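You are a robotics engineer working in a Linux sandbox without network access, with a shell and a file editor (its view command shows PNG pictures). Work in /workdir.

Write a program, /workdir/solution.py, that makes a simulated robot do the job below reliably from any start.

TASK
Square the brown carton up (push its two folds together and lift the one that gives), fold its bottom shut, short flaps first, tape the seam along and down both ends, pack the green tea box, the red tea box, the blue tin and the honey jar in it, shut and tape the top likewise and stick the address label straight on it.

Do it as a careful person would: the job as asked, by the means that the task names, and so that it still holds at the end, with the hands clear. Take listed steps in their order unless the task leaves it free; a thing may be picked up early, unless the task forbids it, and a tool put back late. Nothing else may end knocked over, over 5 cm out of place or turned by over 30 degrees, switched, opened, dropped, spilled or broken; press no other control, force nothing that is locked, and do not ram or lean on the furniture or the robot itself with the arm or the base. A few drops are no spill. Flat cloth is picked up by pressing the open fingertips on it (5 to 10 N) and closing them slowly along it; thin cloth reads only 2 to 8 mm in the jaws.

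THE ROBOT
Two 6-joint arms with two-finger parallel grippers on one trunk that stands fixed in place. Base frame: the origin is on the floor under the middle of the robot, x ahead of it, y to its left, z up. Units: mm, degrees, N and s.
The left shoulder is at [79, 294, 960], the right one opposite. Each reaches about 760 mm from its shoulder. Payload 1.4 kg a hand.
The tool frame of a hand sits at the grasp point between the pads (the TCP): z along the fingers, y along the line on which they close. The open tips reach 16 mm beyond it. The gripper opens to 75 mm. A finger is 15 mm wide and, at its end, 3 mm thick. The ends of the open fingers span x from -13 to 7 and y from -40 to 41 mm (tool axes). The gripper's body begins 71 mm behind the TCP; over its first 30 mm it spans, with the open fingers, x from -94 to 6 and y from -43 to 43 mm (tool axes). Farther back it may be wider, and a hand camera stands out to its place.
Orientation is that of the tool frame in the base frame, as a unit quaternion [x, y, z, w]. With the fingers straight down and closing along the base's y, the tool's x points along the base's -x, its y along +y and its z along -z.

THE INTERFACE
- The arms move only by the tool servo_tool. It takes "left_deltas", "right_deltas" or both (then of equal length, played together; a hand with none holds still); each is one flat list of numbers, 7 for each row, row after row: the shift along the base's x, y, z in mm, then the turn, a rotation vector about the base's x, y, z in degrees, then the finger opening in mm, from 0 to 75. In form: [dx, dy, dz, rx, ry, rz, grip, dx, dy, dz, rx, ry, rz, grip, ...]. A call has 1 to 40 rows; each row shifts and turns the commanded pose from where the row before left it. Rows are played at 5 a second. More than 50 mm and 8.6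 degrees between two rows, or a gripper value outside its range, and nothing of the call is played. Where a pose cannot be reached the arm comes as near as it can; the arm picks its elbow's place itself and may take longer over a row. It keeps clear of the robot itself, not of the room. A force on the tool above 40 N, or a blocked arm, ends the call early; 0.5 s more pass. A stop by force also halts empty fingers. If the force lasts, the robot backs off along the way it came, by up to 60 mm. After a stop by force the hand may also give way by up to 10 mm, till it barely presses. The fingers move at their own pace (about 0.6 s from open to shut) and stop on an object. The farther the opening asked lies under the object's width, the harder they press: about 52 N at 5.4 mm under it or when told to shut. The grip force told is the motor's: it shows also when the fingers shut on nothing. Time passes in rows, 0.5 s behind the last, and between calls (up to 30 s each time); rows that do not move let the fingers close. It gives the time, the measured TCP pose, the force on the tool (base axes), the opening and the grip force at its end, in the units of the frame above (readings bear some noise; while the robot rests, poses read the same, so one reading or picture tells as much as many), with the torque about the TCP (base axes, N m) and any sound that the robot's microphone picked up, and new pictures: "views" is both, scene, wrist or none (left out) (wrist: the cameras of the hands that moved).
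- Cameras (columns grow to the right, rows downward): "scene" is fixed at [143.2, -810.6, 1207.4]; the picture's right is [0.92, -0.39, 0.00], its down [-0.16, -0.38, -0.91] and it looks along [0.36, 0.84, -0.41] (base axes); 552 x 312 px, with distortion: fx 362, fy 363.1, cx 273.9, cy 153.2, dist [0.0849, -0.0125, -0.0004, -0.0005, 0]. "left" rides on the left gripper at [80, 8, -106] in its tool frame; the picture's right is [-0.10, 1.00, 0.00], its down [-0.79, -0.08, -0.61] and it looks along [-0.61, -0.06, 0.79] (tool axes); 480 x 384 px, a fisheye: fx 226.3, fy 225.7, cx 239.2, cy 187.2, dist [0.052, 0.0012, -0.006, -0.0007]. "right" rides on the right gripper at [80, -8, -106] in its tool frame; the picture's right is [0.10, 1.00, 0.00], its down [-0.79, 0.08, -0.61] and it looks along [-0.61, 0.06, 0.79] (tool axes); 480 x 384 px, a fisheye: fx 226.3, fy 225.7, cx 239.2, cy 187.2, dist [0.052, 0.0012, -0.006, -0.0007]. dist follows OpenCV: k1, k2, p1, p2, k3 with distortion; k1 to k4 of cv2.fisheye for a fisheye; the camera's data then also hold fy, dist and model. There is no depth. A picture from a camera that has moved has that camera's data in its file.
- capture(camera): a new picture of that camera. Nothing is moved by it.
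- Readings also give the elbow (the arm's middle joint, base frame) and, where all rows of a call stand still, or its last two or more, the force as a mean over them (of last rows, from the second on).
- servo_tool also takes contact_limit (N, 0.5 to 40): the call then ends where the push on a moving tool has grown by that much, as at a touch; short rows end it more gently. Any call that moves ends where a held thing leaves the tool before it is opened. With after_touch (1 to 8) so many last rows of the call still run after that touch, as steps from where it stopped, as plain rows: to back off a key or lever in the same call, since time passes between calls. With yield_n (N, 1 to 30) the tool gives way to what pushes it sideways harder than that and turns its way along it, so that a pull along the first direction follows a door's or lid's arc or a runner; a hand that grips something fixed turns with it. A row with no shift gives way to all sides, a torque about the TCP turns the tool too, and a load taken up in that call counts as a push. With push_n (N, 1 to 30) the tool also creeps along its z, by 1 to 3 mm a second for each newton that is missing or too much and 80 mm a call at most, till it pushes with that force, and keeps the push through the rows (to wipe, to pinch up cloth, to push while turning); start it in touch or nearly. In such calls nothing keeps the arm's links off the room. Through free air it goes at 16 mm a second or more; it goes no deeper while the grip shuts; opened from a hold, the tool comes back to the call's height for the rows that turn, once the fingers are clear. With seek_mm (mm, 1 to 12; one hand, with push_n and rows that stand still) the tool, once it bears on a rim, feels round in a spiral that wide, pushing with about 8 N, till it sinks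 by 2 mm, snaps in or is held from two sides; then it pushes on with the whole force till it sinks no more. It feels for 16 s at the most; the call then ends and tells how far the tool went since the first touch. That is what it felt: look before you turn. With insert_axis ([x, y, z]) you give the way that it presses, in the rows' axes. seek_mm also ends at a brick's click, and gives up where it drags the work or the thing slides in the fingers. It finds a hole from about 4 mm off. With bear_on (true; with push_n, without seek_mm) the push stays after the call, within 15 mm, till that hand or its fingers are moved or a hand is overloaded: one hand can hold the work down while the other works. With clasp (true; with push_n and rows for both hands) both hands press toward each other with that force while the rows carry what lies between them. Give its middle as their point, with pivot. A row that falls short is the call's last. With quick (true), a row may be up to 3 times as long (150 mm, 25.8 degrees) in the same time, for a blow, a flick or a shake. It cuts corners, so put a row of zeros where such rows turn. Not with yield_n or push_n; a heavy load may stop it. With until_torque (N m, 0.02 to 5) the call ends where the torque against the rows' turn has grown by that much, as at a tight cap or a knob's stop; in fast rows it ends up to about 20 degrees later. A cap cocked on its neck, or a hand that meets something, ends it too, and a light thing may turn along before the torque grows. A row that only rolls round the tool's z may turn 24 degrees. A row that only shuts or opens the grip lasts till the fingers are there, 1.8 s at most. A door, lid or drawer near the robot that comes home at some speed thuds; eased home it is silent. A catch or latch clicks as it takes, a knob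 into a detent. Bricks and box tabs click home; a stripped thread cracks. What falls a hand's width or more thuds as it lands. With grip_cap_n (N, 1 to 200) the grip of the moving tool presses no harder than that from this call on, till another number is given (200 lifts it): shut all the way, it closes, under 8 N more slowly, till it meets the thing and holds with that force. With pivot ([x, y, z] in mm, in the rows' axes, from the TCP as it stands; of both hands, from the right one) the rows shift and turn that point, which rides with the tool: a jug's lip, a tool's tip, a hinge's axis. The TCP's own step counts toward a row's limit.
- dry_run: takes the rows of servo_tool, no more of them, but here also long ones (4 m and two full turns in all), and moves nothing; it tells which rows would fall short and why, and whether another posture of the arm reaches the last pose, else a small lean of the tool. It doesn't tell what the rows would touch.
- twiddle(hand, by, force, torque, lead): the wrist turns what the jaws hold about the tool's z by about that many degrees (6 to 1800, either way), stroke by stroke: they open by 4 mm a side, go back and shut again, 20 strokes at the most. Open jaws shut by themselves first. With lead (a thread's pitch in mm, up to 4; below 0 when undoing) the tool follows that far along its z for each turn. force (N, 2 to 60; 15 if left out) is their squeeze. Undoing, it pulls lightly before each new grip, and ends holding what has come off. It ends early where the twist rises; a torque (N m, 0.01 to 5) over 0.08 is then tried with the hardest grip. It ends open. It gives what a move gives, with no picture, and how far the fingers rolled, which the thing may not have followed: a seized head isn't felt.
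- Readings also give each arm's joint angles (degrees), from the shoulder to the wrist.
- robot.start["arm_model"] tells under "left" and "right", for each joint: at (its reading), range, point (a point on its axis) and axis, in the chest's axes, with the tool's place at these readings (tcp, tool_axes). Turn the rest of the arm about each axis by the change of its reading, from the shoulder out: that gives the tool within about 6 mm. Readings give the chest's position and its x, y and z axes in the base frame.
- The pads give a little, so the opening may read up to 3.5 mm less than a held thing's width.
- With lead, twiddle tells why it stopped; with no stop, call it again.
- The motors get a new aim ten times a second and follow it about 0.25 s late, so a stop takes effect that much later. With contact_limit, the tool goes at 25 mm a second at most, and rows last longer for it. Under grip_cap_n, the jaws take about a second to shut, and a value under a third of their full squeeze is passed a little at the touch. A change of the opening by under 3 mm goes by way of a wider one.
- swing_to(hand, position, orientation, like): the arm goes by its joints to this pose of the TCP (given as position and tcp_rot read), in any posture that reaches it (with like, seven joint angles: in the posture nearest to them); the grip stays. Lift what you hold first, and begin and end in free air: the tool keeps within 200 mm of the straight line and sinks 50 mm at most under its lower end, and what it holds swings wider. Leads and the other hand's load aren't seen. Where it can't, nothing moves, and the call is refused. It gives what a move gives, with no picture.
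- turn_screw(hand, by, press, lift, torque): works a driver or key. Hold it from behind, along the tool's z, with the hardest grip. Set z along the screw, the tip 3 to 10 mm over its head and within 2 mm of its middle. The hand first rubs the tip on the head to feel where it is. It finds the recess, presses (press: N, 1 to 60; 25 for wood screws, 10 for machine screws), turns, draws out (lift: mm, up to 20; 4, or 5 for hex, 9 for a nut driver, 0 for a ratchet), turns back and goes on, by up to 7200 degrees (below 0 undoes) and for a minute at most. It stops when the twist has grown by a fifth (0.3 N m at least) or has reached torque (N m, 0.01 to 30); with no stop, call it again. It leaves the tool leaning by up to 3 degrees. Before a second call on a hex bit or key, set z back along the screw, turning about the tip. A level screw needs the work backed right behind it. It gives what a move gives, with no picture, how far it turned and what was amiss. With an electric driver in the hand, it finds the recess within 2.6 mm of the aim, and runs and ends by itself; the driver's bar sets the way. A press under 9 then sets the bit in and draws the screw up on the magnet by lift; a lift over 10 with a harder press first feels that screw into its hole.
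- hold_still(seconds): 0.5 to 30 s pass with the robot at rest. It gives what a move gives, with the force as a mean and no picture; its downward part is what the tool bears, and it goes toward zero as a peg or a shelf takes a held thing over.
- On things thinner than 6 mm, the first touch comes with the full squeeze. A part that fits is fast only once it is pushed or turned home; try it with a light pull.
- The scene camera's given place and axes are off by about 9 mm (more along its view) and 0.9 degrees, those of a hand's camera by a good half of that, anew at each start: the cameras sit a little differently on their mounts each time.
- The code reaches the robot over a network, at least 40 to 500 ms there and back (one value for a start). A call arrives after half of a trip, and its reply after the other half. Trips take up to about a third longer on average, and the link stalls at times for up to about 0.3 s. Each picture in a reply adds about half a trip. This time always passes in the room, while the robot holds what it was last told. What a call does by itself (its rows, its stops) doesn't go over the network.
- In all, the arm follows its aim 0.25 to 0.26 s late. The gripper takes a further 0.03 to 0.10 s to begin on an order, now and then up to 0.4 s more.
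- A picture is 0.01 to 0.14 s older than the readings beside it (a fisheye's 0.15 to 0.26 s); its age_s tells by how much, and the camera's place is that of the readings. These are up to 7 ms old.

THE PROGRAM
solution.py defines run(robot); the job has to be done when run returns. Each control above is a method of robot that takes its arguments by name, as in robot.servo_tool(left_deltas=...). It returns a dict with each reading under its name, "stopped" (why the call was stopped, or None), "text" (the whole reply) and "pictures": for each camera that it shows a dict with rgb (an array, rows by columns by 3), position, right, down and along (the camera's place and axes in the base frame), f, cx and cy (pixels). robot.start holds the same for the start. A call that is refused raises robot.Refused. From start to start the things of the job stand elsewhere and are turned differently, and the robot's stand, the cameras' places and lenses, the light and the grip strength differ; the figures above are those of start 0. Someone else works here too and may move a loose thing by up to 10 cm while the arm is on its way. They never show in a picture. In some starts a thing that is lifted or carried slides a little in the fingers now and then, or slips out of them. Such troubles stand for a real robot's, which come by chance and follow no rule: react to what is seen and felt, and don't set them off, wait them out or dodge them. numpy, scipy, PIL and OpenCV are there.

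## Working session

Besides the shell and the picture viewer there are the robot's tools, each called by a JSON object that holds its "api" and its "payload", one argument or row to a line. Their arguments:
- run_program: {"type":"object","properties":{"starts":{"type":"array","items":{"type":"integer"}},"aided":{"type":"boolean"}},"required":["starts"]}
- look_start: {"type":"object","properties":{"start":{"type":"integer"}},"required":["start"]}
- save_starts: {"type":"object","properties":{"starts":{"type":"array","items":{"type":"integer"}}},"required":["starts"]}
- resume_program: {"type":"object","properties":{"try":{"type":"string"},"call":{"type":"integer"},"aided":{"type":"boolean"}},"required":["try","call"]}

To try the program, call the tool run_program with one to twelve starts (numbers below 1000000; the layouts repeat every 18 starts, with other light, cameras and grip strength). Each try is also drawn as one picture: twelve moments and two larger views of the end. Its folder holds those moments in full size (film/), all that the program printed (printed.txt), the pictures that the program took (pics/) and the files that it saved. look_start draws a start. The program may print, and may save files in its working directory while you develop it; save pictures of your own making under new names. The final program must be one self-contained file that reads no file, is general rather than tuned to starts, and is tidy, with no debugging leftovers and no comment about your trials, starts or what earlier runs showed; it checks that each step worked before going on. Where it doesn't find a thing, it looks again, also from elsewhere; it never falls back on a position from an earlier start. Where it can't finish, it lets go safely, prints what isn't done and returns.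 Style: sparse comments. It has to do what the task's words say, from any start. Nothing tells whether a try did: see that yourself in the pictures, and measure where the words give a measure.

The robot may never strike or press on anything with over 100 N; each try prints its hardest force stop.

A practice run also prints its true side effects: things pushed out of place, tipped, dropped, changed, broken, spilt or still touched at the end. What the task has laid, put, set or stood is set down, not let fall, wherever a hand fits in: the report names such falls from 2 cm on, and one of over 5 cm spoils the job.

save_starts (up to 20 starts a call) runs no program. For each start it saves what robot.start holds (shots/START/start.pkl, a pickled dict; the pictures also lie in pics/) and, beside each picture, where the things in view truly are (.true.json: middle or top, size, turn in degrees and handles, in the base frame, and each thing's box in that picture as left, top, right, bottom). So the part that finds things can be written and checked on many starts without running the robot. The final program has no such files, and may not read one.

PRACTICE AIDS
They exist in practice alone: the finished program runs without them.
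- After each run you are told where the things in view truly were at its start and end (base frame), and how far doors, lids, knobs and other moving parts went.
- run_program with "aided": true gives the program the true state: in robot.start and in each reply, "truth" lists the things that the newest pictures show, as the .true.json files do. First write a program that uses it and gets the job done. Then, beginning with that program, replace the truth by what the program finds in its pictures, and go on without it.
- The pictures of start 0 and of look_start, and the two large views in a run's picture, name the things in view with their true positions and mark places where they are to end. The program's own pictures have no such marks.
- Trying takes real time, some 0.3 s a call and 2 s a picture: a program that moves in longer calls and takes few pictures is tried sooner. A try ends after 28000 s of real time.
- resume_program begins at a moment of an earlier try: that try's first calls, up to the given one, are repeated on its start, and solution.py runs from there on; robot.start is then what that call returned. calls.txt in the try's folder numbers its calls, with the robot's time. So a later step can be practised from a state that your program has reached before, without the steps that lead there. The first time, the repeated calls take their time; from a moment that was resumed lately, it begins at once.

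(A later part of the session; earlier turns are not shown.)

```bash
cd /workdir && wc -l src/*.py exp/lib1.py exp/g*.py && cat src/kin.py src/cam.py src/body.py
```

```text
  109 src/body.py
   46 src/cam.py
   97 src/dev.py
  110 src/kin.py
  177 src/rig.py
  169 src/rig0.py
   65 exp/lib1.py
   31 exp/g1.py
   12 exp/g2.py
   16 exp/g3.py
  832 total
import numpy as np
import cv2
from scipy.spatial.transform import Rotation as Rot

HANDS = ('left', 'right')
SIDE = {'left': 1.0, 'right': -1.0}
X, Y, Z = np.eye(3)


def unit(v):
    v = np.asarray(v, float)
    return v / np.linalg.norm(v)


def turn(axis, deg):
    K = np.cross(np.eye(3), unit(axis))
    a = np.radians(deg)[..., None, None]
    return np.eye(3) + np.sin(a) * K + (1.0 - np.cos(a)) * (K @ K)


def rotvec(R):
    return Rot.from_matrix(R).as_rotvec(degrees=True)


def from_rotvec(v):
    return Rot.from_rotvec(v, degrees=True).as_matrix()


def sd(deg):
    return np.sin(np.radians(deg))


def cd(deg):
    return np.cos(np.radians(deg))


def pose(p=(0, 0, 0), R=np.eye(3)):
    T = np.zeros(np.broadcast_shapes(np.shape(p)[:-1], np.shape(R)[:-2]) + (4, 4))
    T[..., :3, :3], T[..., :3, 3], T[..., 3, 3] = R, p, 1.0
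    return T


def spun(axis, deg):
    return pose(R=turn(axis, deg))


def inv(T):
    return np.linalg.inv(T)


def at(T, p):
    return np.asarray(p, float) @ T[:3, :3].T + T[:3, 3]


def heading(v):
    return np.degrees(np.arctan2(v[1], v[0]))


def axes(z, x):
    """Axes with the given z, and x as near to the given one as may be."""
    z = unit(z)
    x = unit(np.asarray(x, float) - z * np.dot(x, z))
    return np.column_stack([x, np.cross(z, x), z])


def blend(A, B, t):
    return pose(A[:3, 3] + t * (B[:3, 3] - A[:3, 3]), from_rotvec(t * rotvec(B[:3, :3] @ A[:3, :3].T)) @ A[:3, :3])


def wrap(a, period=360.0):
    return (a + period / 2) % period - period / 2


LOW = np.array([-148.0, -88.0, 20.0, -88.0, 2.0, -118.0])
HIGH = np.array([173.0, 118.0, 175.0, 88.0, 178.0, 118.0])
STIFFNESS = np.array([80.0, 80.0, 80.0, 10.0, 10.0, 10.0])


def chain(hand, q):
    """Tool pose, and each joint's point and axis, at the six joint angles."""
    s = SIDE[hand]
    q = np.moveaxis(np.asarray(q, float), -1, 0)
    R = turn(Z, -s * q[0])
    p1 = np.array([60.0, 300.0 * s, 960.0]) + 0.0 * R[..., 0]
    p2 = p1 + 20.0 * R[..., 0]
    p3 = p2 + 264.0 * (R @ turn(Y, q[1]))[..., 2]
    p4 = p3 + 252.2 * (R @ turn(Y, q[1] + q[2] - 13.76))[..., 2]
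    R4 = R @ turn(Y, q[1] + q[2] + q[3])
    p5 = p4 + 74.0 * R4[..., 2]
    R5 = R4 @ turn(X, -s * (q[4] - 90.0))
    R6 = R5 @ turn(Z, -s * q[5])
    return (pose(p5 + R6 @ [44.0, 0.0, 166.2], R6), np.stack([p1, p2, p3, p4, p5, p5], -2),
            np.stack([-s * R[..., 2], R[..., 1], R[..., 1], R[..., 1], -s * R4[..., 0], -s * R5[..., 2]], -2))


def joints(hand, T):
    """Joint angles for a tool pose and their least margin in degrees (below 0: out of reach)."""
    s = SIDE[hand]
    w = np.moveaxis(T[..., :3, :] @ [-44.0, 0.0, -166.2, 1.0] - [60.0, 300.0 * s, 960.0], -1, 0)
    az = heading(w)
    M = turn(Z, -az) @ T[..., :3, :3]
    pitch = wrap(heading([M[..., 2, 2], M[..., 0, 2]]) - 135.0) + 135.0
    side = np.degrees(np.arcsin(np.clip(-M[..., 1, 2], -1, 1)))
    roll = heading([M[..., 1, 1], M[..., 1, 0]])
    r, h = np.hypot(w[0], w[1]) - 20.0 - 74.0 * sd(pitch), w[2] - 74.0 * cd(pitch)
    c = (r * r + h * h - 264.0 ** 2 - 252.2 ** 2) / (2 * 264.0 * 252.2)
    bend = np.degrees(np.arccos(np.clip(c, -1, 1)))
    q2, q3 = heading([h, r]) - heading([264.0 + 252.2 * cd(bend), 252.2 * sd(bend)]), bend + 13.76
    q = np.stack([-s * az, q2, q3, pitch - q2 - q3, 90.0 - s * side, -s * roll], -1)
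    return q, np.minimum(q - LOW, HIGH - q).min(-1) - 100.0 * np.maximum(0.0, c - 1.0)


class View:
    """One picture with its lens; T is the camera's pose in the base frame."""

    def __init__(self, pic, T=None):
        self.rgb = np.asarray(pic['rgb'], np.uint8)
        self.f = np.array([pic['f'], pic.get('fy', pic['f'])], float)
        self.c = np.array([pic['cx'], pic['cy']], float)
        self.k = np.asarray(pic.get('dist', np.zeros(5)), float)
        self.fish = pic.get('model') == 'fisheye'
        R = np.column_stack([pic['right'], pic['down'], pic['along']])
        self.told = pose(pic['position'], Rot.from_matrix(R).as_matrix())
        self.T = self.told if T is None else T

    def project(self, P, T=None):
        p = at(inv(self.T if T is None else T), P)
        k = self.k
        if self.fish:
            r = np.hypot(p[..., 0], p[..., 1]) + 1e-9
            a = np.minimum(np.arctan2(r, p[..., 2]), 1.6)
            d = p[..., :2] * (a * (1 + k[0] * a ** 2 + k[1] * a ** 4 + k[2] * a ** 6 + k[3] * a ** 8) / r)[..., None]
        else:
            n = p[..., :2] / np.maximum(p[..., 2:], 1.0)
            x, y = n[..., 0], n[..., 1]
            r2 = np.minimum(x * x + y * y, 3.0)
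            s = 1 + k[0] * r2 + k[1] * r2 ** 2 + k[4] * r2 ** 3
            d = np.stack([x * s + 2 * k[2] * x * y + k[3] * (r2 + 2 * x * x),
                          y * s + k[2] * (r2 + 2 * y * y) + 2 * k[3] * x * y], -1)
        return d * self.f + self.c

    def rays(self, px):
        px = np.asarray(px, float)
        d = (px - self.c) / self.f
        k = self.k
        rd = np.linalg.norm(d, axis=-1, keepdims=True) + 1e-9
        a = rd.copy()
        for _ in range(8):
            a = rd / (1 + k[0] * a ** 2 + k[1] * a ** 4 + (k[2] * a ** 6 + k[3] * a ** 8 if self.fish else k[4] * a ** 6))
        if not self.fish:
            a = np.arctan(a)
        return np.concatenate([d / rd * np.sin(a), np.cos(a)], -1) @ self.T[:3, :3].T

    def on_plane(self, px, z):
        r, o = self.rays(px), self.T[:3, 3]
        return o + r * ((z - o[2]) / np.minimum(r[..., 2], -1e-3))[..., None]


TABLE = 740.0
FINGER = np.array([(2, 14.5, 1.6), (-8, 14.5, 1.6), (3, 3, 3), (-19, 3, 3), (1, -11, 4.5), (-15, -11, 4.5),
                   (-31, -11, 4.5), (0, -27, 7), (-22, -27, 7), (-43, -27, 7), (-5, -45, 12), (-32, -45, 12),
                   (-57, -45, 12), (-5, -61, 12), (-42, -62, 12), (-80, -62, 12)])
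PALM = np.array([(x, y, -79, 14) for x in (-8, -44, -80) for y in (-30, 0, 30)]
                + [(-44, 0, -112, 30), (-44, 0, -150, 32), (-44, 0, -188, 34), (-80, 0, -105, 16),
                   (0, 0, -126, 10), (25, 0, -124, 11), (52, 0, -122, 12), (82, 0, -116, 22)], float)
RADII = np.concatenate([FINGER[:, 2], FINGER[:, 2], PALM[:, 3], [42, 44, 36, 36, 40, 45, 55, 45, 45]])
ROOM = np.concatenate([np.tile(np.clip(0.14 * (16 - FINGER[:, 1]), 2, 12), 2), np.full(len(PALM), 14), np.full(9, 20)])
TIPS = np.array([0, 1, len(FINGER), len(FINGER) + 1])


def box(T, lo, hi):
    lo, hi = np.array(lo, float), np.array(hi, float)
    return inv(T @ pose((lo + hi) / 2)), np.abs(hi - lo) / 2


def gaps(P, boxes):
    """Distance of each point from the nearest box."""
    flat = P.reshape(-1, 3).T
    best = np.full(flat.shape[1], 1e3)
    for T, half in boxes:
        d = np.abs(T[:3, :3] @ flat + T[:3, 3:]) - half[:, None]
        best = np.minimum(best, np.sqrt((np.maximum(d, 0) ** 2).sum(0)) + np.minimum(d.max(0), 0))
    return best.reshape(P.shape[:-1])


STAND = box(np.eye(4), [-300, -420, 788], [168, 420, 860])
TOP = box(np.eye(4), [0, -2000, 0], [2000, 2000, TABLE])


class Arm:
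    """Geometry of one arm. Joint angles are as read; poses are as they truly are."""

    def __init__(self, hand):
        self.hand = hand
        self.base = np.eye(4)
        self.offset = np.zeros(6)
        self.mount = np.eye(4)
        self.hold()

    def hold(self, balls=np.zeros((0, 4)), weight=0.0, centre=(0, 0, 0)):
        self.held, self.weight, self.centre = np.array(balls, float), weight, centre
        self.radii = np.concatenate([RADII, self.held[:, 3]])
        self.room = np.concatenate([ROOM, np.full(len(balls), 10.0)])

    def tool(self, q):
        return self.base @ chain(self.hand, q + self.offset)[0]

    def solve(self, T):
        q, margin = joints(self.hand, inv(self.base) @ T)
        q = q - self.offset
        return q, np.minimum(np.minimum(q - LOW, HIGH - q).min(-1), margin + 5.0)

    def give(self, q, force, point):
        """How far the joints must be aimed past q to put this force on a point of the tool."""
        T, P, A = chain(self.hand, q + self.offset)
        arms = (T[..., :3, :3] @ np.asarray(point, float)[..., None])[..., 0] + T[..., :3, 3]
        torque = (A * np.cross(arms[..., None, :] - P, np.asarray(force, float)[..., None, :])).sum(-1)
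        return np.degrees(torque / 1000.0 / STIFFNESS)

    def balls(self, q, grip):
        T, P, A = chain(self.hand, q + self.offset)
        fingers = [np.column_stack([FINGER[:, 0], s * (grip / 2 + FINGER[:, 2]), FINGER[:, 1]]) for s in (1, -1)]
        place = lambda p: p @ np.swapaxes(T[..., :3, :3], -1, -2) + T[..., None, :3, 3]
        _, p2, p3, p4, p5, _ = np.moveaxis(P, -2, 0)
        links = ([p5 + 65.0 * SIDE[self.hand] * A[..., 4, :]] + [p4 + t * (p3 - p4) for t in np.linspace(0, 1, 6)]
                 + [p3 + t * (p2 - p3) for t in (0.3, 0.6)])
        return at(self.base, np.concatenate([place(np.vstack(fingers + [PALM[:, :3]])), np.stack(links, -2),
                                             place(self.held[:, :3])], -2))

    def clearance(self, q, grip, boxes, touched=(), other=None):
        """Least gap round the arm as a share of what is wanted; the fingertips may meet the touched boxes."""
        P = self.balls(q, grip)
        gap = gaps(P, touched)
        gap[..., TIPS] = 1e3
        gap = np.minimum(gap, gaps(P, boxes))
        if other is not None:
            Q, radii = other
            square = (P * P).sum(-1)[..., None] + (Q * Q).sum(-1)[..., None, :] - 2 * P @ np.swapaxes(Q, -1, -2)
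            gap = np.minimum(gap, (np.sqrt(np.abs(square)) - radii).min(-1) - 10.0)
        return ((gap - self.radii) / self.room).min(-1)


LENGTH, WIDTH, HEIGHT, BOARD, FLAP = 220.0, 150.0, 101.0, 3.5, 75.0


class Carton:
    """The squared carton: T lies in its middle, with x along its length and z toward the end being worked on."""

    def __init__(self, T, near=(0, 0, 0, 0), far=(0, 0, 0, 0)):
        self.T, self.near, self.far = T, list(near), list(far)

    @staticmethod
    def hinge(k, angle=0.0, end=1):
        """Frame of flap k (even: short): x along its crease, y out of the carton, z toward its edge."""
        out, up = (WIDTH / 2, HEIGHT / 2) if k % 2 else (LENGTH / 2, HEIGHT / 2 - BOARD)
        return spun(Z, 90.0 * k - 90.0) @ spun(Y, 90.0 - 90.0 * end) @ pose([0, out + BOARD / 2, up]) @ spun(X, angle)

    def boxes(self, near=None):
        found = []
        for k in range(4):
            half = (LENGTH if k % 2 else WIDTH) / 2
            found.append(box(self.T @ self.hinge(k), [-half - BOARD, -2, -HEIGHT], [half + BOARD, 2, 0]))
            for end, angles in ((1, self.near if near is None else near), (-1, self.far)):
                found.append(box(self.T @ self.hinge(k, angles[k], end), [-half, -2, 0], [half, 2, FLAP]))
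        return found
```

```bash
cd /workdir && cat src/rig.py src/dev.py
```

```text
class Failed(Exception):
    pass


FRICTION = np.array([0.13, 0.35, 0.25, 0.2, 0.2, 0.25])
ATTITUDES = np.array([turn(Z, az) @ turn(Y, 180.0 - lean) @ turn(Z, roll)
                      for lean in range(0, 91, 10)
                      for az in np.linspace(0, 360, max(1, int(34 * sd(lean))), endpoint=False)
                      for roll in range(0, 360, 20)])


def other(hand):
    return HANDS[hand == 'left']


def short(value, wanted):
    return np.maximum(0.0, 1.0 - value / wanted)


class Rig:
    """Moves both arms along joint paths."""

    def __init__(self, robot):
        self.robot = robot
        self.arm = {h: Arm(h) for h in HANDS}
        self.take(robot.start)
        self.sent = dict(self.q)
        self.aim = dict(self.q)
        self.bias = {h: np.zeros(6) for h in HANDS}
        self.drag = {h: np.zeros(6) for h in HANDS}
        self.grip = {h: 75.0 for h in HANDS}
        self.dice = np.random.default_rng(0)

    def take(self, reply):
        self.now = reply
        self.q = {h: np.delete(reply[h + '_joint angles'], 2) for h in HANDS}

    def tool(self, h):
        return self.arm[h].tool(self.q[h])

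    def shape(self, h, q=None):
        return self.arm[h].balls(self.q[h] if q is None else q, self.grip[h]), self.arm[h].radii

    def reach(self, h, T, force=(0, 0, 0), point=(0, 0, 0)):
        q, margin = self.arm[h].solve(T)
        if margin < -1.5:
            raise Failed(f'the {h} arm cannot reach {T[:3, 3].round()}')
        return q + self.arm[h].give(q, force, point)

    def move(self, step=20.0, grip=None, rest=0, **options):
        """Takes each named hand through its joint angles or poses; with both, they pass their points together."""
        paths = {h: options.pop(h) for h in HANDS if h in options}
        paths = {h: [self.aim[h]] + [p if np.ndim(p) == 1 else self.reach(h, p)
                                     for p in (path if isinstance(path, list) else [path])] for h, path in paths.items()}
        for h in paths:
            self.grip[h] = float(self.grip[h] if grip is None else grip.get(h, self.grip[h]) if isinstance(grip, dict) else grip)
        rows = []
        for k in range(1, max(map(len, paths.values()))):
            legs = {h: (p[min(k - 1, len(p) - 1)], p[min(k, len(p) - 1)]) for h, p in paths.items()}
            count = 1
            for h, (a, b) in legs.items():
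                T = chain(h, np.linspace(a, b, 9))[0]
                way = np.linalg.norm(np.diff(T[:, :3, 3], axis=0), axis=1).max() / step
                spin = np.linalg.norm(rotvec(T[1:, :3, :3] @ np.swapaxes(T[:-1, :3, :3], 1, 2)), axis=1).max() / 6.5
                count = max(count, int(np.ceil(8 * max(way, spin))), int(np.ceil(np.abs(b - a).max() / 8)))
            rows += [{h: a + (b - a) * (i + 1) / count for h, (a, b) in legs.items()} for i in range(count)]
        rows += rows[-1:] * rest
        views = options.pop('views', 'none')
        for k in range(0, len(rows), 40):
            self.play(rows[k:k + 40], dict(options, views=views if k + 40 >= len(rows) else 'none'))

    def play(self, rows, options):
        for h in rows[0]:
            arm, deltas = self.arm[h], []
            for row in rows:
                self.drag[h] = np.clip(self.drag[h] + 2.0 * (row[h] - self.aim[h]), -FRICTION, FRICTION)
                q = row[h] + self.bias[h] + self.drag[h] + arm.give(row[h], arm.weight * Z, arm.centre)
                q = np.clip(q, LOW, HIGH)
                A, B = chain(h, self.sent[h])[0], chain(h, q)[0]
                deltas += [*(B[:3, 3] - A[:3, 3]), *rotvec(B[:3, :3] @ A[:3, :3].T), self.grip[h]]
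                self.aim[h], self.sent[h] = row[h], q
            options[h + '_deltas'] = [float(d) for d in deltas]
        self.take(self.robot.servo_tool(**options))
        if self.now['stopped'] or 'out of reach' in self.now['text']:
            for h in rows[0]:
                self.aim[h] = self.sent[h] = self.q[h]
            raise Failed('a move was cut short')

    def settle(self, rounds=2, **goals):
        """Trims the aim in free air until the hands are where they should be."""
        goals = {h: g if np.ndim(g) == 1 else self.reach(h, g) for h, g in goals.items()}
        if any(np.abs(q - self.aim[h]).max() > 1e-6 for h, q in goals.items()):
            self.move(step=12.0, **goals)
        for _ in range(rounds):
            off = {h: q for h, q in goals.items()
                   if np.linalg.norm((self.arm[h].tool(q) - self.tool(h))[:3, 3]) > 1.2}
            for h, q in off.items():
                self.bias[h] = np.clip(self.bias[h] + q - self.q[h], -2.5, 2.5)
            if off:
                self.move(**off)

    def route(self, h, goal, boxes, grip):
        arm, start, rest = self.arm[h], self.aim[h], self.shape(other(h))
        ends = arm.clearance(np.array([start, goal]), grip, boxes, other=rest)
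        weights = np.array([1.0, 1.0, 0.8, 0.5, 0.4, 0.2])

        def fault(nodes, spacing):
            along = np.concatenate([[0], np.cumsum(np.linalg.norm(np.diff(nodes, axis=0) * weights, axis=1) + 1e-6)])
            s = np.linspace(0, along[-1], int(along[-1] / spacing) + 3)
            q = np.column_stack([np.interp(s, along, column) for column in nodes.T])
            wanted = np.minimum(1.5, np.minimum(ends[0] + 0.08 * s, ends[1] + 0.08 * (along[-1] - s)) - 0.2)
            return max(0.0, (wanted - arm.clearance(q, grip, boxes, other=rest)).max()), along[-1]

        best = np.linspace(start, goal, 4)
        bad, length = fault(best, 1.2)
        for k in range(900 * (bad > 0)):
            nodes = best.copy() if k % 4 else np.linspace(start, goal, 4)
            noise = self.dice.normal(size=(2, 6)) * self.dice.integers(0, 2, (2, 1)) + self.dice.normal(size=6) * (k % 3 == 0)
            nodes[1:3] = np.clip(nodes[1:3] + noise * self.dice.choice([2.0, 5.0, 12.0]) / np.sqrt(weights), LOW + 3, HIGH - 3)
            rough = fault(nodes, 8.0)
            if 200 * rough[0] + rough[1] < 200 * bad + length:
                fine = fault(nodes, 1.2)
                if 200 * fine[0] + fine[1] < 200 * bad + length:
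                    best, (bad, length) = nodes, fine
            if bad == 0 and k > 60:
                break
        if bad > 0.9:
            raise Failed(f'the {h} arm finds no free way')
        return list(best[1:])

    def travel(self, h, goal, boxes, grip=None, **options):
        goal = goal if np.ndim(goal) == 1 else self.reach(h, goal)
        grip = self.grip[h] if grip is None else grip
        self.move(**{h: self.route(h, goal, boxes, grip)}, **{'step': 32.0, **options}, grip=grip)

    def stance(self, h, tip, marks, grip, boxes, liking=lambda R: 0.0, rivals=None, choices=None, swing=False):
        """Best attitudes for taking a point of the tool through marks of (frame, force, touched boxes).

        The attitude is fixed in the marks' frames or, with swing, turns evenly on the way.
        Returns a cost and the tool's pose in such a frame as a function of the share of the way.
        """
        arm = self.arm[h]

        def poses(R, w, t):
            return pose(R=from_rotvec((t - 0.5) * w) @ R) @ pose(-np.asarray(tip, float))

        def costs(R, w, keep):
            cost = liking(R) + (np.linalg.norm(w, axis=1) / 120.0) ** 2
            solved, strain = [], []
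            for t, (T, force, _) in zip(np.linspace(0, 1, len(marks)), marks):
                q, margin = arm.solve(T @ poses(R, w, t))
                aimed = q + arm.give(q, force, tip) if np.any(force) and len(R) < 1000 else q
                margin = np.minimum(margin, np.minimum(aimed - LOW, HIGH - aimed).min(-1) + 2)
                strain.append(3.0 * short(margin, 9.0) ** 2 + 0.2 * short(margin, 30.0))
                solved.append((q, aimed))
            cost += np.max(strain, 0) + 20.0 * np.any(np.abs(np.diff([q for q, _ in solved], axis=0)) > 70, axis=(0, 2))
            order = np.argsort(cost)[:keep]
            room = np.full(len(order), 9.0)
            for k in np.roll(np.arange(len(marks)), 1):
                (q, aimed), rival = solved[k], rivals and rivals[min(k, len(rivals) - 1)]
                room = np.minimum(room, arm.clearance(q[order], grip, boxes, marks[k][2], rival))
                if aimed is not q:
                    room = np.minimum(room, arm.clearance(aimed[order], grip, [STAND], other=rival))
                total = cost[order] + 3.0 * short(room, 1.0) ** 2 + 0.2 * short(room, 2.0)
                alive = np.argsort(total)[:max(60, len(order) // 3)]
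                order, room, total = order[alive], room[alive], total[alive]
            return total[:8], R[order[:8]], w[order[:8]]

        R = ATTITUDES if choices is None else choices
        cost, R, w = costs(R, np.zeros((len(R), 3)), 2000)
        for spread in (8.0, 6.0, 5.0, 4.0, 2.0) if swing else (6.0, 3.0) if choices is None else ():
            noise = self.dice.normal(size=(2, 15 * len(R), 3)) * spread
            noise[:, :len(R)] = 0
            cost, R, w = costs(from_rotvec(noise[0]) @ np.tile(R, (15, 1, 1)), np.tile(w, (15, 1)) + 2 * swing * noise[1], 120)
        return cost[0], lambda t=0.5: poses(R[0], w[0], np.clip(t, 0, 1))


import pickle, time, glob, os
np.set_printoptions(precision=1, suppress=True, linewidth=200, legacy='1.25')
_print = print
def print(*a):
    with open('out.txt', 'a') as f: _print(' '.join(str(x) for x in a).replace('. ', ' ').replace('.]', ']').replace('   ', ' ').replace('  ', ' ').replace('[ ', '['), file=f)

class DevRig(Rig):
    def __init__(self, robot, st=None, res=None):
        self.truth, self.n, self.live = {}, 0, False
        Rig.__init__(self, robot)
        if st is not None:
            cal = pickle.load(open('/workdir/cal.pkl', 'rb'))
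            for h in HANDS:
                p = cal[st, h]; B = pose([60, 300*SIDE[h], 900]); a = self.arm[h]
                a.base = B @ pose(p['base'][:3], from_rotvec(p['base'][3:])) @ inv(B); a.offset = p['dq']; a.mount = pose(p['mount'][:3], from_rotvec(p['mount'][3:]))
            self.truth = pickle.load(open('/workdir/layouts.pkl', 'rb'))[st % 18]
        if res:
            with open(glob.glob('/workdir/runs/%03d_start%s' % (res[0], st if st is not None else '*'))[0] + '/log.pkl', 'rb') as f:
                while True:
                    e = pickle.load(f)
                    for t in e.get('truth', []): self.truth[t['name'].replace('brown carton ', '')] = dict(t, n=e['n'])
                    if e['n'] == res[1]: break
            self.n, self.grip = e['n'], e['grip']
            if 'cmd' in e:
                self.sent = {h: self.arm[h].solve(e['cmd'][h])[0] for h in HANDS}; self.aim = dict(self.sent)
            else:
                for k in ('sent', 'aim', 'bias', 'drag'): setattr(self, k, e[k])
                for h in HANDS: self.arm[h].__dict__.update(e['arms'][h])
        self.live = True
        self.note(self.now)
    def take(self, r):
        Rig.take(self, r)
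        if self.live:
            self.n += 1
            odd = [l[:170] for l in r['text'].split('\n') if l and not l.startswith(('left_', 'right_', 'time_s', 'chest')) and 'joints allow' not in l]
            if odd: print('   #%d' % self.n, odd)
            self.note(r)
    def note(self, r):
        for t in r.get('truth', []): self.truth[t['name'].replace('brown carton ', '')] = dict(t, n=self.n)
        e = {k: v for k, v in r.items() if k != 'text'}
        e.update(n=self.n, arms={h: self.arm[h].__dict__ for h in HANDS}, **{k: getattr(self, k) for k in ('sent', 'aim', 'bias', 'drag', 'grip')})
        with open('log.pkl', 'ab') as f: pickle.dump(e, f)
    def stance(self, h, tip, marks, grip, boxes, liking=lambda R: 0.0, rivals=None, **kw):
        cost, G = Rig.stance(self, h, tip, marks, grip, boxes, liking, rivals, **kw)
        if cost > getattr(self, 'why', 1.0):
            arm = self.arm[h]; s = ''
            for k, (t, (T, F, touched)) in enumerate(zip(np.linspace(0, 1, len(marks)), marks)):
                q, m = arm.solve(T @ G(t)); a = q + arm.give(q, F, tip); riv = rivals and rivals[min(k, len(rivals) - 1)]
                mm = np.minimum(np.minimum(a - LOW, HIGH - a) + 2, np.minimum(q - LOW, HIGH - q))
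                P = arm.balls(q, grip); gt = (gaps(P, touched) - arm.radii) / arm.room; gt[TIPS] = 9; gb = (gaps(P, boxes) - arm.radii) / arm.room
                v = {'J%d' % (mm.argmin() + 1): min(m, mm.min()) / 9, 'carton%d' % gt.argmin(): gt.min(), 'room%d' % gb.argmin(): gb.min(), 'rival': arm.clearance(q, grip, [], other=riv), 'aimed': arm.clearance(a, grip, [STAND], other=riv)}
                s += ''.join(' %d:%s=%.1f' % (k, n, x) for n, x in v.items() if x < .6)
            print('    why', h, s)
        return cost, G
    def carton(self):
        """True frame of the carton: middle, x = u (right), y toward back wall reversed, z toward the top flaps."""
        return true_carton({k: t for k, t in self.truth.items() if t.get('n') == self.n} or self.truth)
    def show(self, tag='', hands=HANDS, tips=None, K=None):
        s = '#%d t%.0f %s' % (self.n, self.now['time_s'], tag)
        for h in hands:
            p = at(self.tool(h), (tips or {}).get(h, [-3, 0, 16]))
            s += ' | %s %s F%s' % (h[0], (p if K is None else at(inv(K), p)).round(), np.round(self.now[h + '_wrist_force']))
        T = {k: t for k, t in self.truth.items() if t.get('n') == self.n}
        C = self.carton()
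        if C is not None: s += ' | C %s y%.0f up%.0f' % (C[:3, 3].round(), heading(C[:3, 0]), np.degrees(np.arcsin(C[2, 2] * .99999)))
        s += ' ' + ' '.join('%s%.0f' % (''.join(w[0] for w in k.split()[:2]), t['now']) for k, t in sorted(T.items()) if 'now' in t and abs(t['now']) > 1.5 and k not in ('back wall', 'right wall' if 'left wall' in T else ''))
        print(s)

def true_carton(T):
    a = [T[k]['now'] if k != 'back wall' else 180 - T[k]['now'] for k in ('left wall', 'right wall', 'back wall') if k in T]
    a = a[0] if a else 90.0
    e = np.array([cd(a), 0, sd(a)]); n = np.array([sd(a), 0, -cd(a)]); o = -75 * e
    side = {'front': (o, -Z, 50.75), 'back': (o + 150 * e, Z, 50.75), 'left': (-110 * X, -n, 47.25), 'right': (110 * X, n, 47.25)}
    A, B, D, E = [], [], [], []
    for k, (c, out, hv) in side.items():
        name = 'brown carton' if k == 'front' else k + ' wall'
        if name in T: A.append(c + 1.75 * out); B.append(T[name]['centre'])
        if k != 'front' and name in T: D.append(-Y); E.append(T[name]['axis'])
        for end, s in (('top', 1), ('bottom', -1)):
            t = T.get('%s %s flap' % (k, end))
            if t: A.append(c + s * hv * Y + 1.75 * out); B.append(t['pivot']); D.append(np.cross(s * Y, -out)); E.append(t['axis'])
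    if len(A) < 2: return None
    A, B = np.array(A), np.array(B, float)
    R = Rot.align_vectors(np.vstack([B - B.mean(0), 60 * np.array(E)]), np.vstack([A - A.mean(0), 60 * np.array(D)]))[0].as_matrix()
    true_carton.res = (B - B.mean(0)) @ R - (A - A.mean(0))
    return pose(B.mean(0) - R @ A.mean(0), R @ np.column_stack([X, -Z, Y]))

def true_boxes(g, skip=()):
    out = [STAND, TOP]
    for k, t in g.truth.items():
        if k in ('green tea box', 'red tea box', 'blue tin', 'honey jar', 'address label', 'label feeder', 'red tape gun', 'carton leaflet') and k not in skip:
            T = pose(t['centre'], turn(Z, t['yaw'])); h = np.array(t['size']) / 2
            if k == 'carton leaflet': out.append(box(T @ spun(X, -36), [-210, -2, -165], [210, 60, 165]))
            else: out.append(box(T, -h, h))
    return out
```

```bash
cd /workdir && cat exp/lib1.py exp/g1.py exp/g2.py; cat fake.py mk last pv
```

```text
TIP = np.array([-3., 0, 16])
def upright(g):
    K = g.carton()
    return pose(K[:3, 3], turn(Z, heading(K[:3, 0])))
def fold(g, B, k, top, base, hold, F0):
    K = upright(g); C = Carton(K, base); G = {}
    def fr(h, a, off=0):
        H = K @ C.hinge(k[h], a)
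        return pose(at(H, [0, 4 + off, 60]), np.eye(3)), -H[:3, 1]
    A = np.linspace(0, top, 6); riv = None
    for h in HANDS:
        marks = [(fr(h, a)[0], F0*fr(h, a)[1], C.boxes([a if i in k.values() else base[i] for i in range(4)])) for a in A]
        cost, G[h] = g.stance(h, TIP, marks, 0, B, lambda R: (top == 100)*(1 - R[:, :, 0] @ (K @ C.hinge(k[h]))[:3, 1]), rivals=riv, swing=True)
        riv = [(g.arm[h].balls(g.reach(h, m[0] @ G[h](a/top)), 0), RADII) for a, m in zip(A, marks)]
        print(h, round(cost, 2), G[h](0)[:3, 2], G[h](1)[:3, 2], G[h](1)[:3, 0])
    def P(h, a, off=0, F=0): T, n = fr(h, a, off); return g.reach(h, T @ G[h](a/top), F*n, TIP)
    for h in HANDS: g.travel(h, P(h, 0, 20), B + C.boxes(), 0)
    g.settle(**{h: P(h, 0, 8) for h in HANDS}); g.show('', K=K)
    F = {h: F0*.6 for h in HANDS}
    def step(a):
        g.move(8, **{h: P(h, a, 0, F[h]) for h in HANDS}); g.show('%d %.1f %.1f' % (a, F['left'], F['right']), [])
        for h in HANDS:
            T, n = fr(h, a); soft = (at(g.arm[h].tool(P(h, a, 0, 1)), TIP) - T[:3, 3]) @ n
            F[h] = np.clip(F[h] + (T[:3, 3] - at(g.tool(h), TIP)) @ n / soft, 0, 9)
    for a in list(range(8, top, 12)) + [top]: step(a)
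    g.move(**g.aim, views='scene')
    if top == 100: tuck(g, B, k)
    for i in range(hold): g.take(g.robot.hold_still(seconds=10))
    g.move(10, **{h: [P(h, a, 0, F[h]*max(0, 2.5*a/top-1.5)) for a in np.linspace(top, top*.5, 6)] + [P(h, top*.5, 20)] for h in HANDS}, views='scene'); g.show()

def carry(g, B, C, path, driver=None, up=0, F=7):
    G = {}; K = path[0]
    def fr(h, T, off=0):
        A = T @ pose([-SIDE[h]*(113.5 + off), 0, up])
        return A if h == driver else pose(A[:3, 3], turn(Z, .5*wrap(heading(T[:3, 0]) - heading(K[:3, 0]))))
    for h in HANDS:
        s = SIDE[h]
        ch = np.array([turn(X, phi) @ axes(s*X, Y) @ turn(Y, tau) for phi in range(0, 360, 15) for tau in range(-45, 40, 5)])
        marks = [(fr(h, T), s*F*T[:3, 0], Carton(T, C.near, C.far).boxes()) for T in path]
        if h == driver: cost, G[h] = g.stance(h, TIP, marks, 70, B, lambda R: .2*np.abs(R[:, 2, 1]) + .5*(1 - s*R[:,0,2]), choices=ch)
        else: cost, G[h] = g.stance(h, TIP, marks, 0, B, lambda R: 1 - s*R[:, :, 2] @ K[:3, 0])
        print(h, round(cost, 2), (fr(h,K) @ G[h]())[:3, 2], (fr(h,K) @ G[h]())[:3, 0])
    def P(h, T, off=0, F=0): return g.reach(h, fr(h, T, off) @ G[h](), SIDE[h]*F*T[:3, 0], TIP)
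    for h in HANDS: g.travel(h, P(h, K, 20), B + C.boxes(), 70*(h == driver))
    g.settle(**{h: P(h, K, 12) for h in HANDS})
    g.move(6, **{h: [P(h, K, 3), P(h, K, 3, F)] for h in HANDS})
    g.move(12, **{h: [P(h, T, 3, F) for T in path[1:]] for h in HANDS})
    g.move(6, **{h: [P(h, path[-1], 3), P(h, path[-1], 25)] for h in HANDS}); g.show('carried', K=g.carton())

def tuck(g, B, k, top=148):
    K = upright(g); C = Carton(K)
    def fr(h, a, off=0):
        H = K @ C.hinge(k[h], a)
        return pose(at(H, [0, 5 + off, 58])), -H[:3, 1]
    def boxes(h, a): return C.boxes([a if i == k[h] else 0 if i % 2 else 100 for i in range(4)])
    for h in HANDS:
        A = np.linspace(100, top, 4)
        T0 = g.tool(h)
        cost, G = g.stance(h, TIP, [(fr(h, a)[0], 3*fr(h, a)[1], boxes(h, a)) for a in A], 0, B, lambda R: (np.linalg.norm(rotvec(R @ T0[:3,:3].T), axis=1)/120)**2, rivals=[g.shape(other(h))], swing=True)
        print(h, round(cost, 2), G(0)[:3, 2], G(1)[:3, 2], G(1)[:3, 0])
        def P(a, F): T, n = fr(h, a); return g.reach(h, T @ G((a-100)/(top-100)), F*n, TIP)
        way = [g.aim[h]] + [g.reach(h, blend(T0 @ pose(TIP), fr(h, 100)[0] @ G(0) @ pose(TIP), t) @ pose(-TIP), -2.5*Z, TIP) for t in (.25,.5,.75,1)] + [P(a, 3.5) for a in np.linspace(105, top, 6)]
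        g.move(10, **{h: way}); g.take(g.robot.hold_still(seconds=8)); g.show('deep', [])
        g.move(10, **{h: way[::-1]})

TIP = np.array([-3., 0, 16])
def run(robot):
    g = DevRig(robot, 1, (28, 25))
    K = g.carton(); C = Carton(K); B = true_boxes(g)
    c0 = K[:3, 3]; u = K[:3, 0]
    c1 = np.array([420, -180, 740 + 126.])
    def way(t):
        a = 90*t
        c = c0 + t*(c1 - c0); c[2] = 740 + 126*sd(a) + 79*cd(a) + 20
        return pose(c, turn(u, -a) @ K[:3, :3])
    path = [K] + [way(t) for t in np.linspace(0, 1, 7)] + [pose([0, 0, -23]) @ way(1)]
    G = {}; grip = dict(left=0, right=70)
    def fr(h, T, off=0):
        F = T @ pose([-SIDE[h]*(113.5 + off), 0, 0])
        return F if h == 'right' else pose(F[:3, 3])
    for h in HANDS:
        s = SIDE[h]
        ch = np.array([turn(X, phi) @ axes(s*X, Y) @ turn(Y, tau) for phi in range(0, 360, 15) for tau in range(-45, 40, 5)])
        marks = [(fr(h, T), s*8*u, Carton(T).boxes()) for T in path]
        t0 = time.time()
        if h == 'right': cost, G[h] = g.stance(h, TIP, marks, 70, B, lambda R: .2*np.abs(R[:, 2, 1]) + .5*(1+R[:,0,2]), choices=ch, free=False)
        else: cost, G[h] = g.stance(h, TIP, marks, 0, B, lambda R: 1 - R[:, :, 2] @ u)
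        print(h, cost, (fr(h,K) @ G[h])[:3, 2], (fr(h,K) @ G[h])[:3, 0], time.time() - t0)
    def P(h, T, off=0, F=0): return g.reach(h, fr(h, T, off) @ G[h], SIDE[h]*F*T[:3, 0], TIP)
    for h in HANDS: g.travel(h, P(h, K, 20), B + C.boxes(), grip[h])
    g.settle(**{h: P(h, K, 12) for h in HANDS}); g.show('', K=K)
    g.move(6, **{h: [P(h, K, 3), P(h, K, 3, 8)] for h in HANDS}, views='scene'); g.show('', K=g.carton())
    g.move(12, **{h: [P(h, T, 3, 8) for T in path[1:5]] for h in HANDS}, views='scene'); g.show('', K=g.carton())
    g.move(12, **{h: [P(h, T, 3, 8) for T in path[5:]] for h in HANDS}); g.show('', K=g.carton())
    g.move(6, **{h: [P(h, path[-1], 3), P(h, path[-1], 25)] for h in HANDS}, views='scene'); g.show('', K=g.carton())

def run(robot):
    g = DevRig(robot, 1, (30, 34))
    B = true_boxes(g)
    def shift(K1, near):
        K = upright(g)
        carry(g, B, Carton(K, near), [K] + [pose([0,0,10]) @ blend(K, K1, t) for t in np.linspace(0, 1, 6)] + [K1], up=30, F=5)
        if hasattr(robot, 'fake'): g.carton = lambda: K1
    shift(pose([380, -145, 866], turn(Z, -88)), [0]*4)
    fold(g, B, dict(left=2, right=0), 100, [0]*4, 0, 4.5)
    shift(pose([385, -160, 866], turn(Z, -45)), [88,0,88,0])
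    fold(g, B, dict(left=1, right=3), 90, [85, 0, 85, 0], 1, 6)
import sys,os
from lib import *
class Fake:
    class Refused(Exception): pass
    fake=True
    def __init__(s,st,res=None):
        s.start=dict(start(st)); s.start['truth']=list(truth(st).values())
        if res:
            s.start=[dict(e) for e in log((res[0],st)) if e['n']==res[1]][0]
        s.start['text']=''; s.start['stopped']=None
        s.T={h:chain(h,s.start['sent'][h] if 'sent' in s.start else np.delete(s.start[h+'_joint angles'],2))[0] for h in HANDS}; s.t=0
    def servo_tool(s,**k):
        r=dict(s.start)
        for h in HANDS:
            for row in np.reshape(k.get(h+'_deltas',[]),(-1,7)):
                assert np.linalg.norm(row[:3])<50 and np.linalg.norm(row[3:6])<8.6,row
                s.T[h]=pose(s.T[h][:3,3]+row[:3],from_rotvec(row[3:6])@s.T[h][:3,:3]); s.t+=.2
            r[h+'_joint angles']=list(np.insert(joints(h,s.T[h])[0],2,0))
        r['time_s']=s.t; r['pictures']={}
        return r
    def capture(s,**k): return s.servo_tool()
    hold_still=capture
os.makedirs('/tmp/fake',exist_ok=True); os.chdir('/tmp/fake'); os.system('rm -f *; touch out.txt')
a=[int(x) for x in sys.argv[1:]]
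ns={}; exec(compile(open('/workdir/solution.py').read(),'/workdir/solution.py','exec'),ns)
try: ns['run'](Fake(a[0],a[1:]))
finally: os.system('grep -v "^#" out.txt | cut -c1-160 | head -40')
#!/bin/bash
cd /workdir; cat src/kin.py src/cam.py src/body.py src/rig.py src/dev.py "$@" > solution.py; python3 -m py_compile solution.py; date
#!/bin/bash
cd /workdir; d=$(ls -d runs/* | tail -1); echo $d $(date +%T); cat $d/out.txt | cut -c1-260 | tail -${1:-60}
#!/bin/bash
# pv cols scale glob... : montage of the last run's pictures
cd /workdir; d=${D:-$(ls -d runs/* | tail -1)}; c=$1; s=$2; shift; shift; fs=""
for p in "$@"; do for f in $d/pics/${p%%@*}.png; do if [[ $p == *@* ]]; then fs="$fs $f@${p##*@}"; else fs="$fs $f"; fi; done; done
rm -f v/a.png; ./mont.py v/a.png $c $s $fs
```

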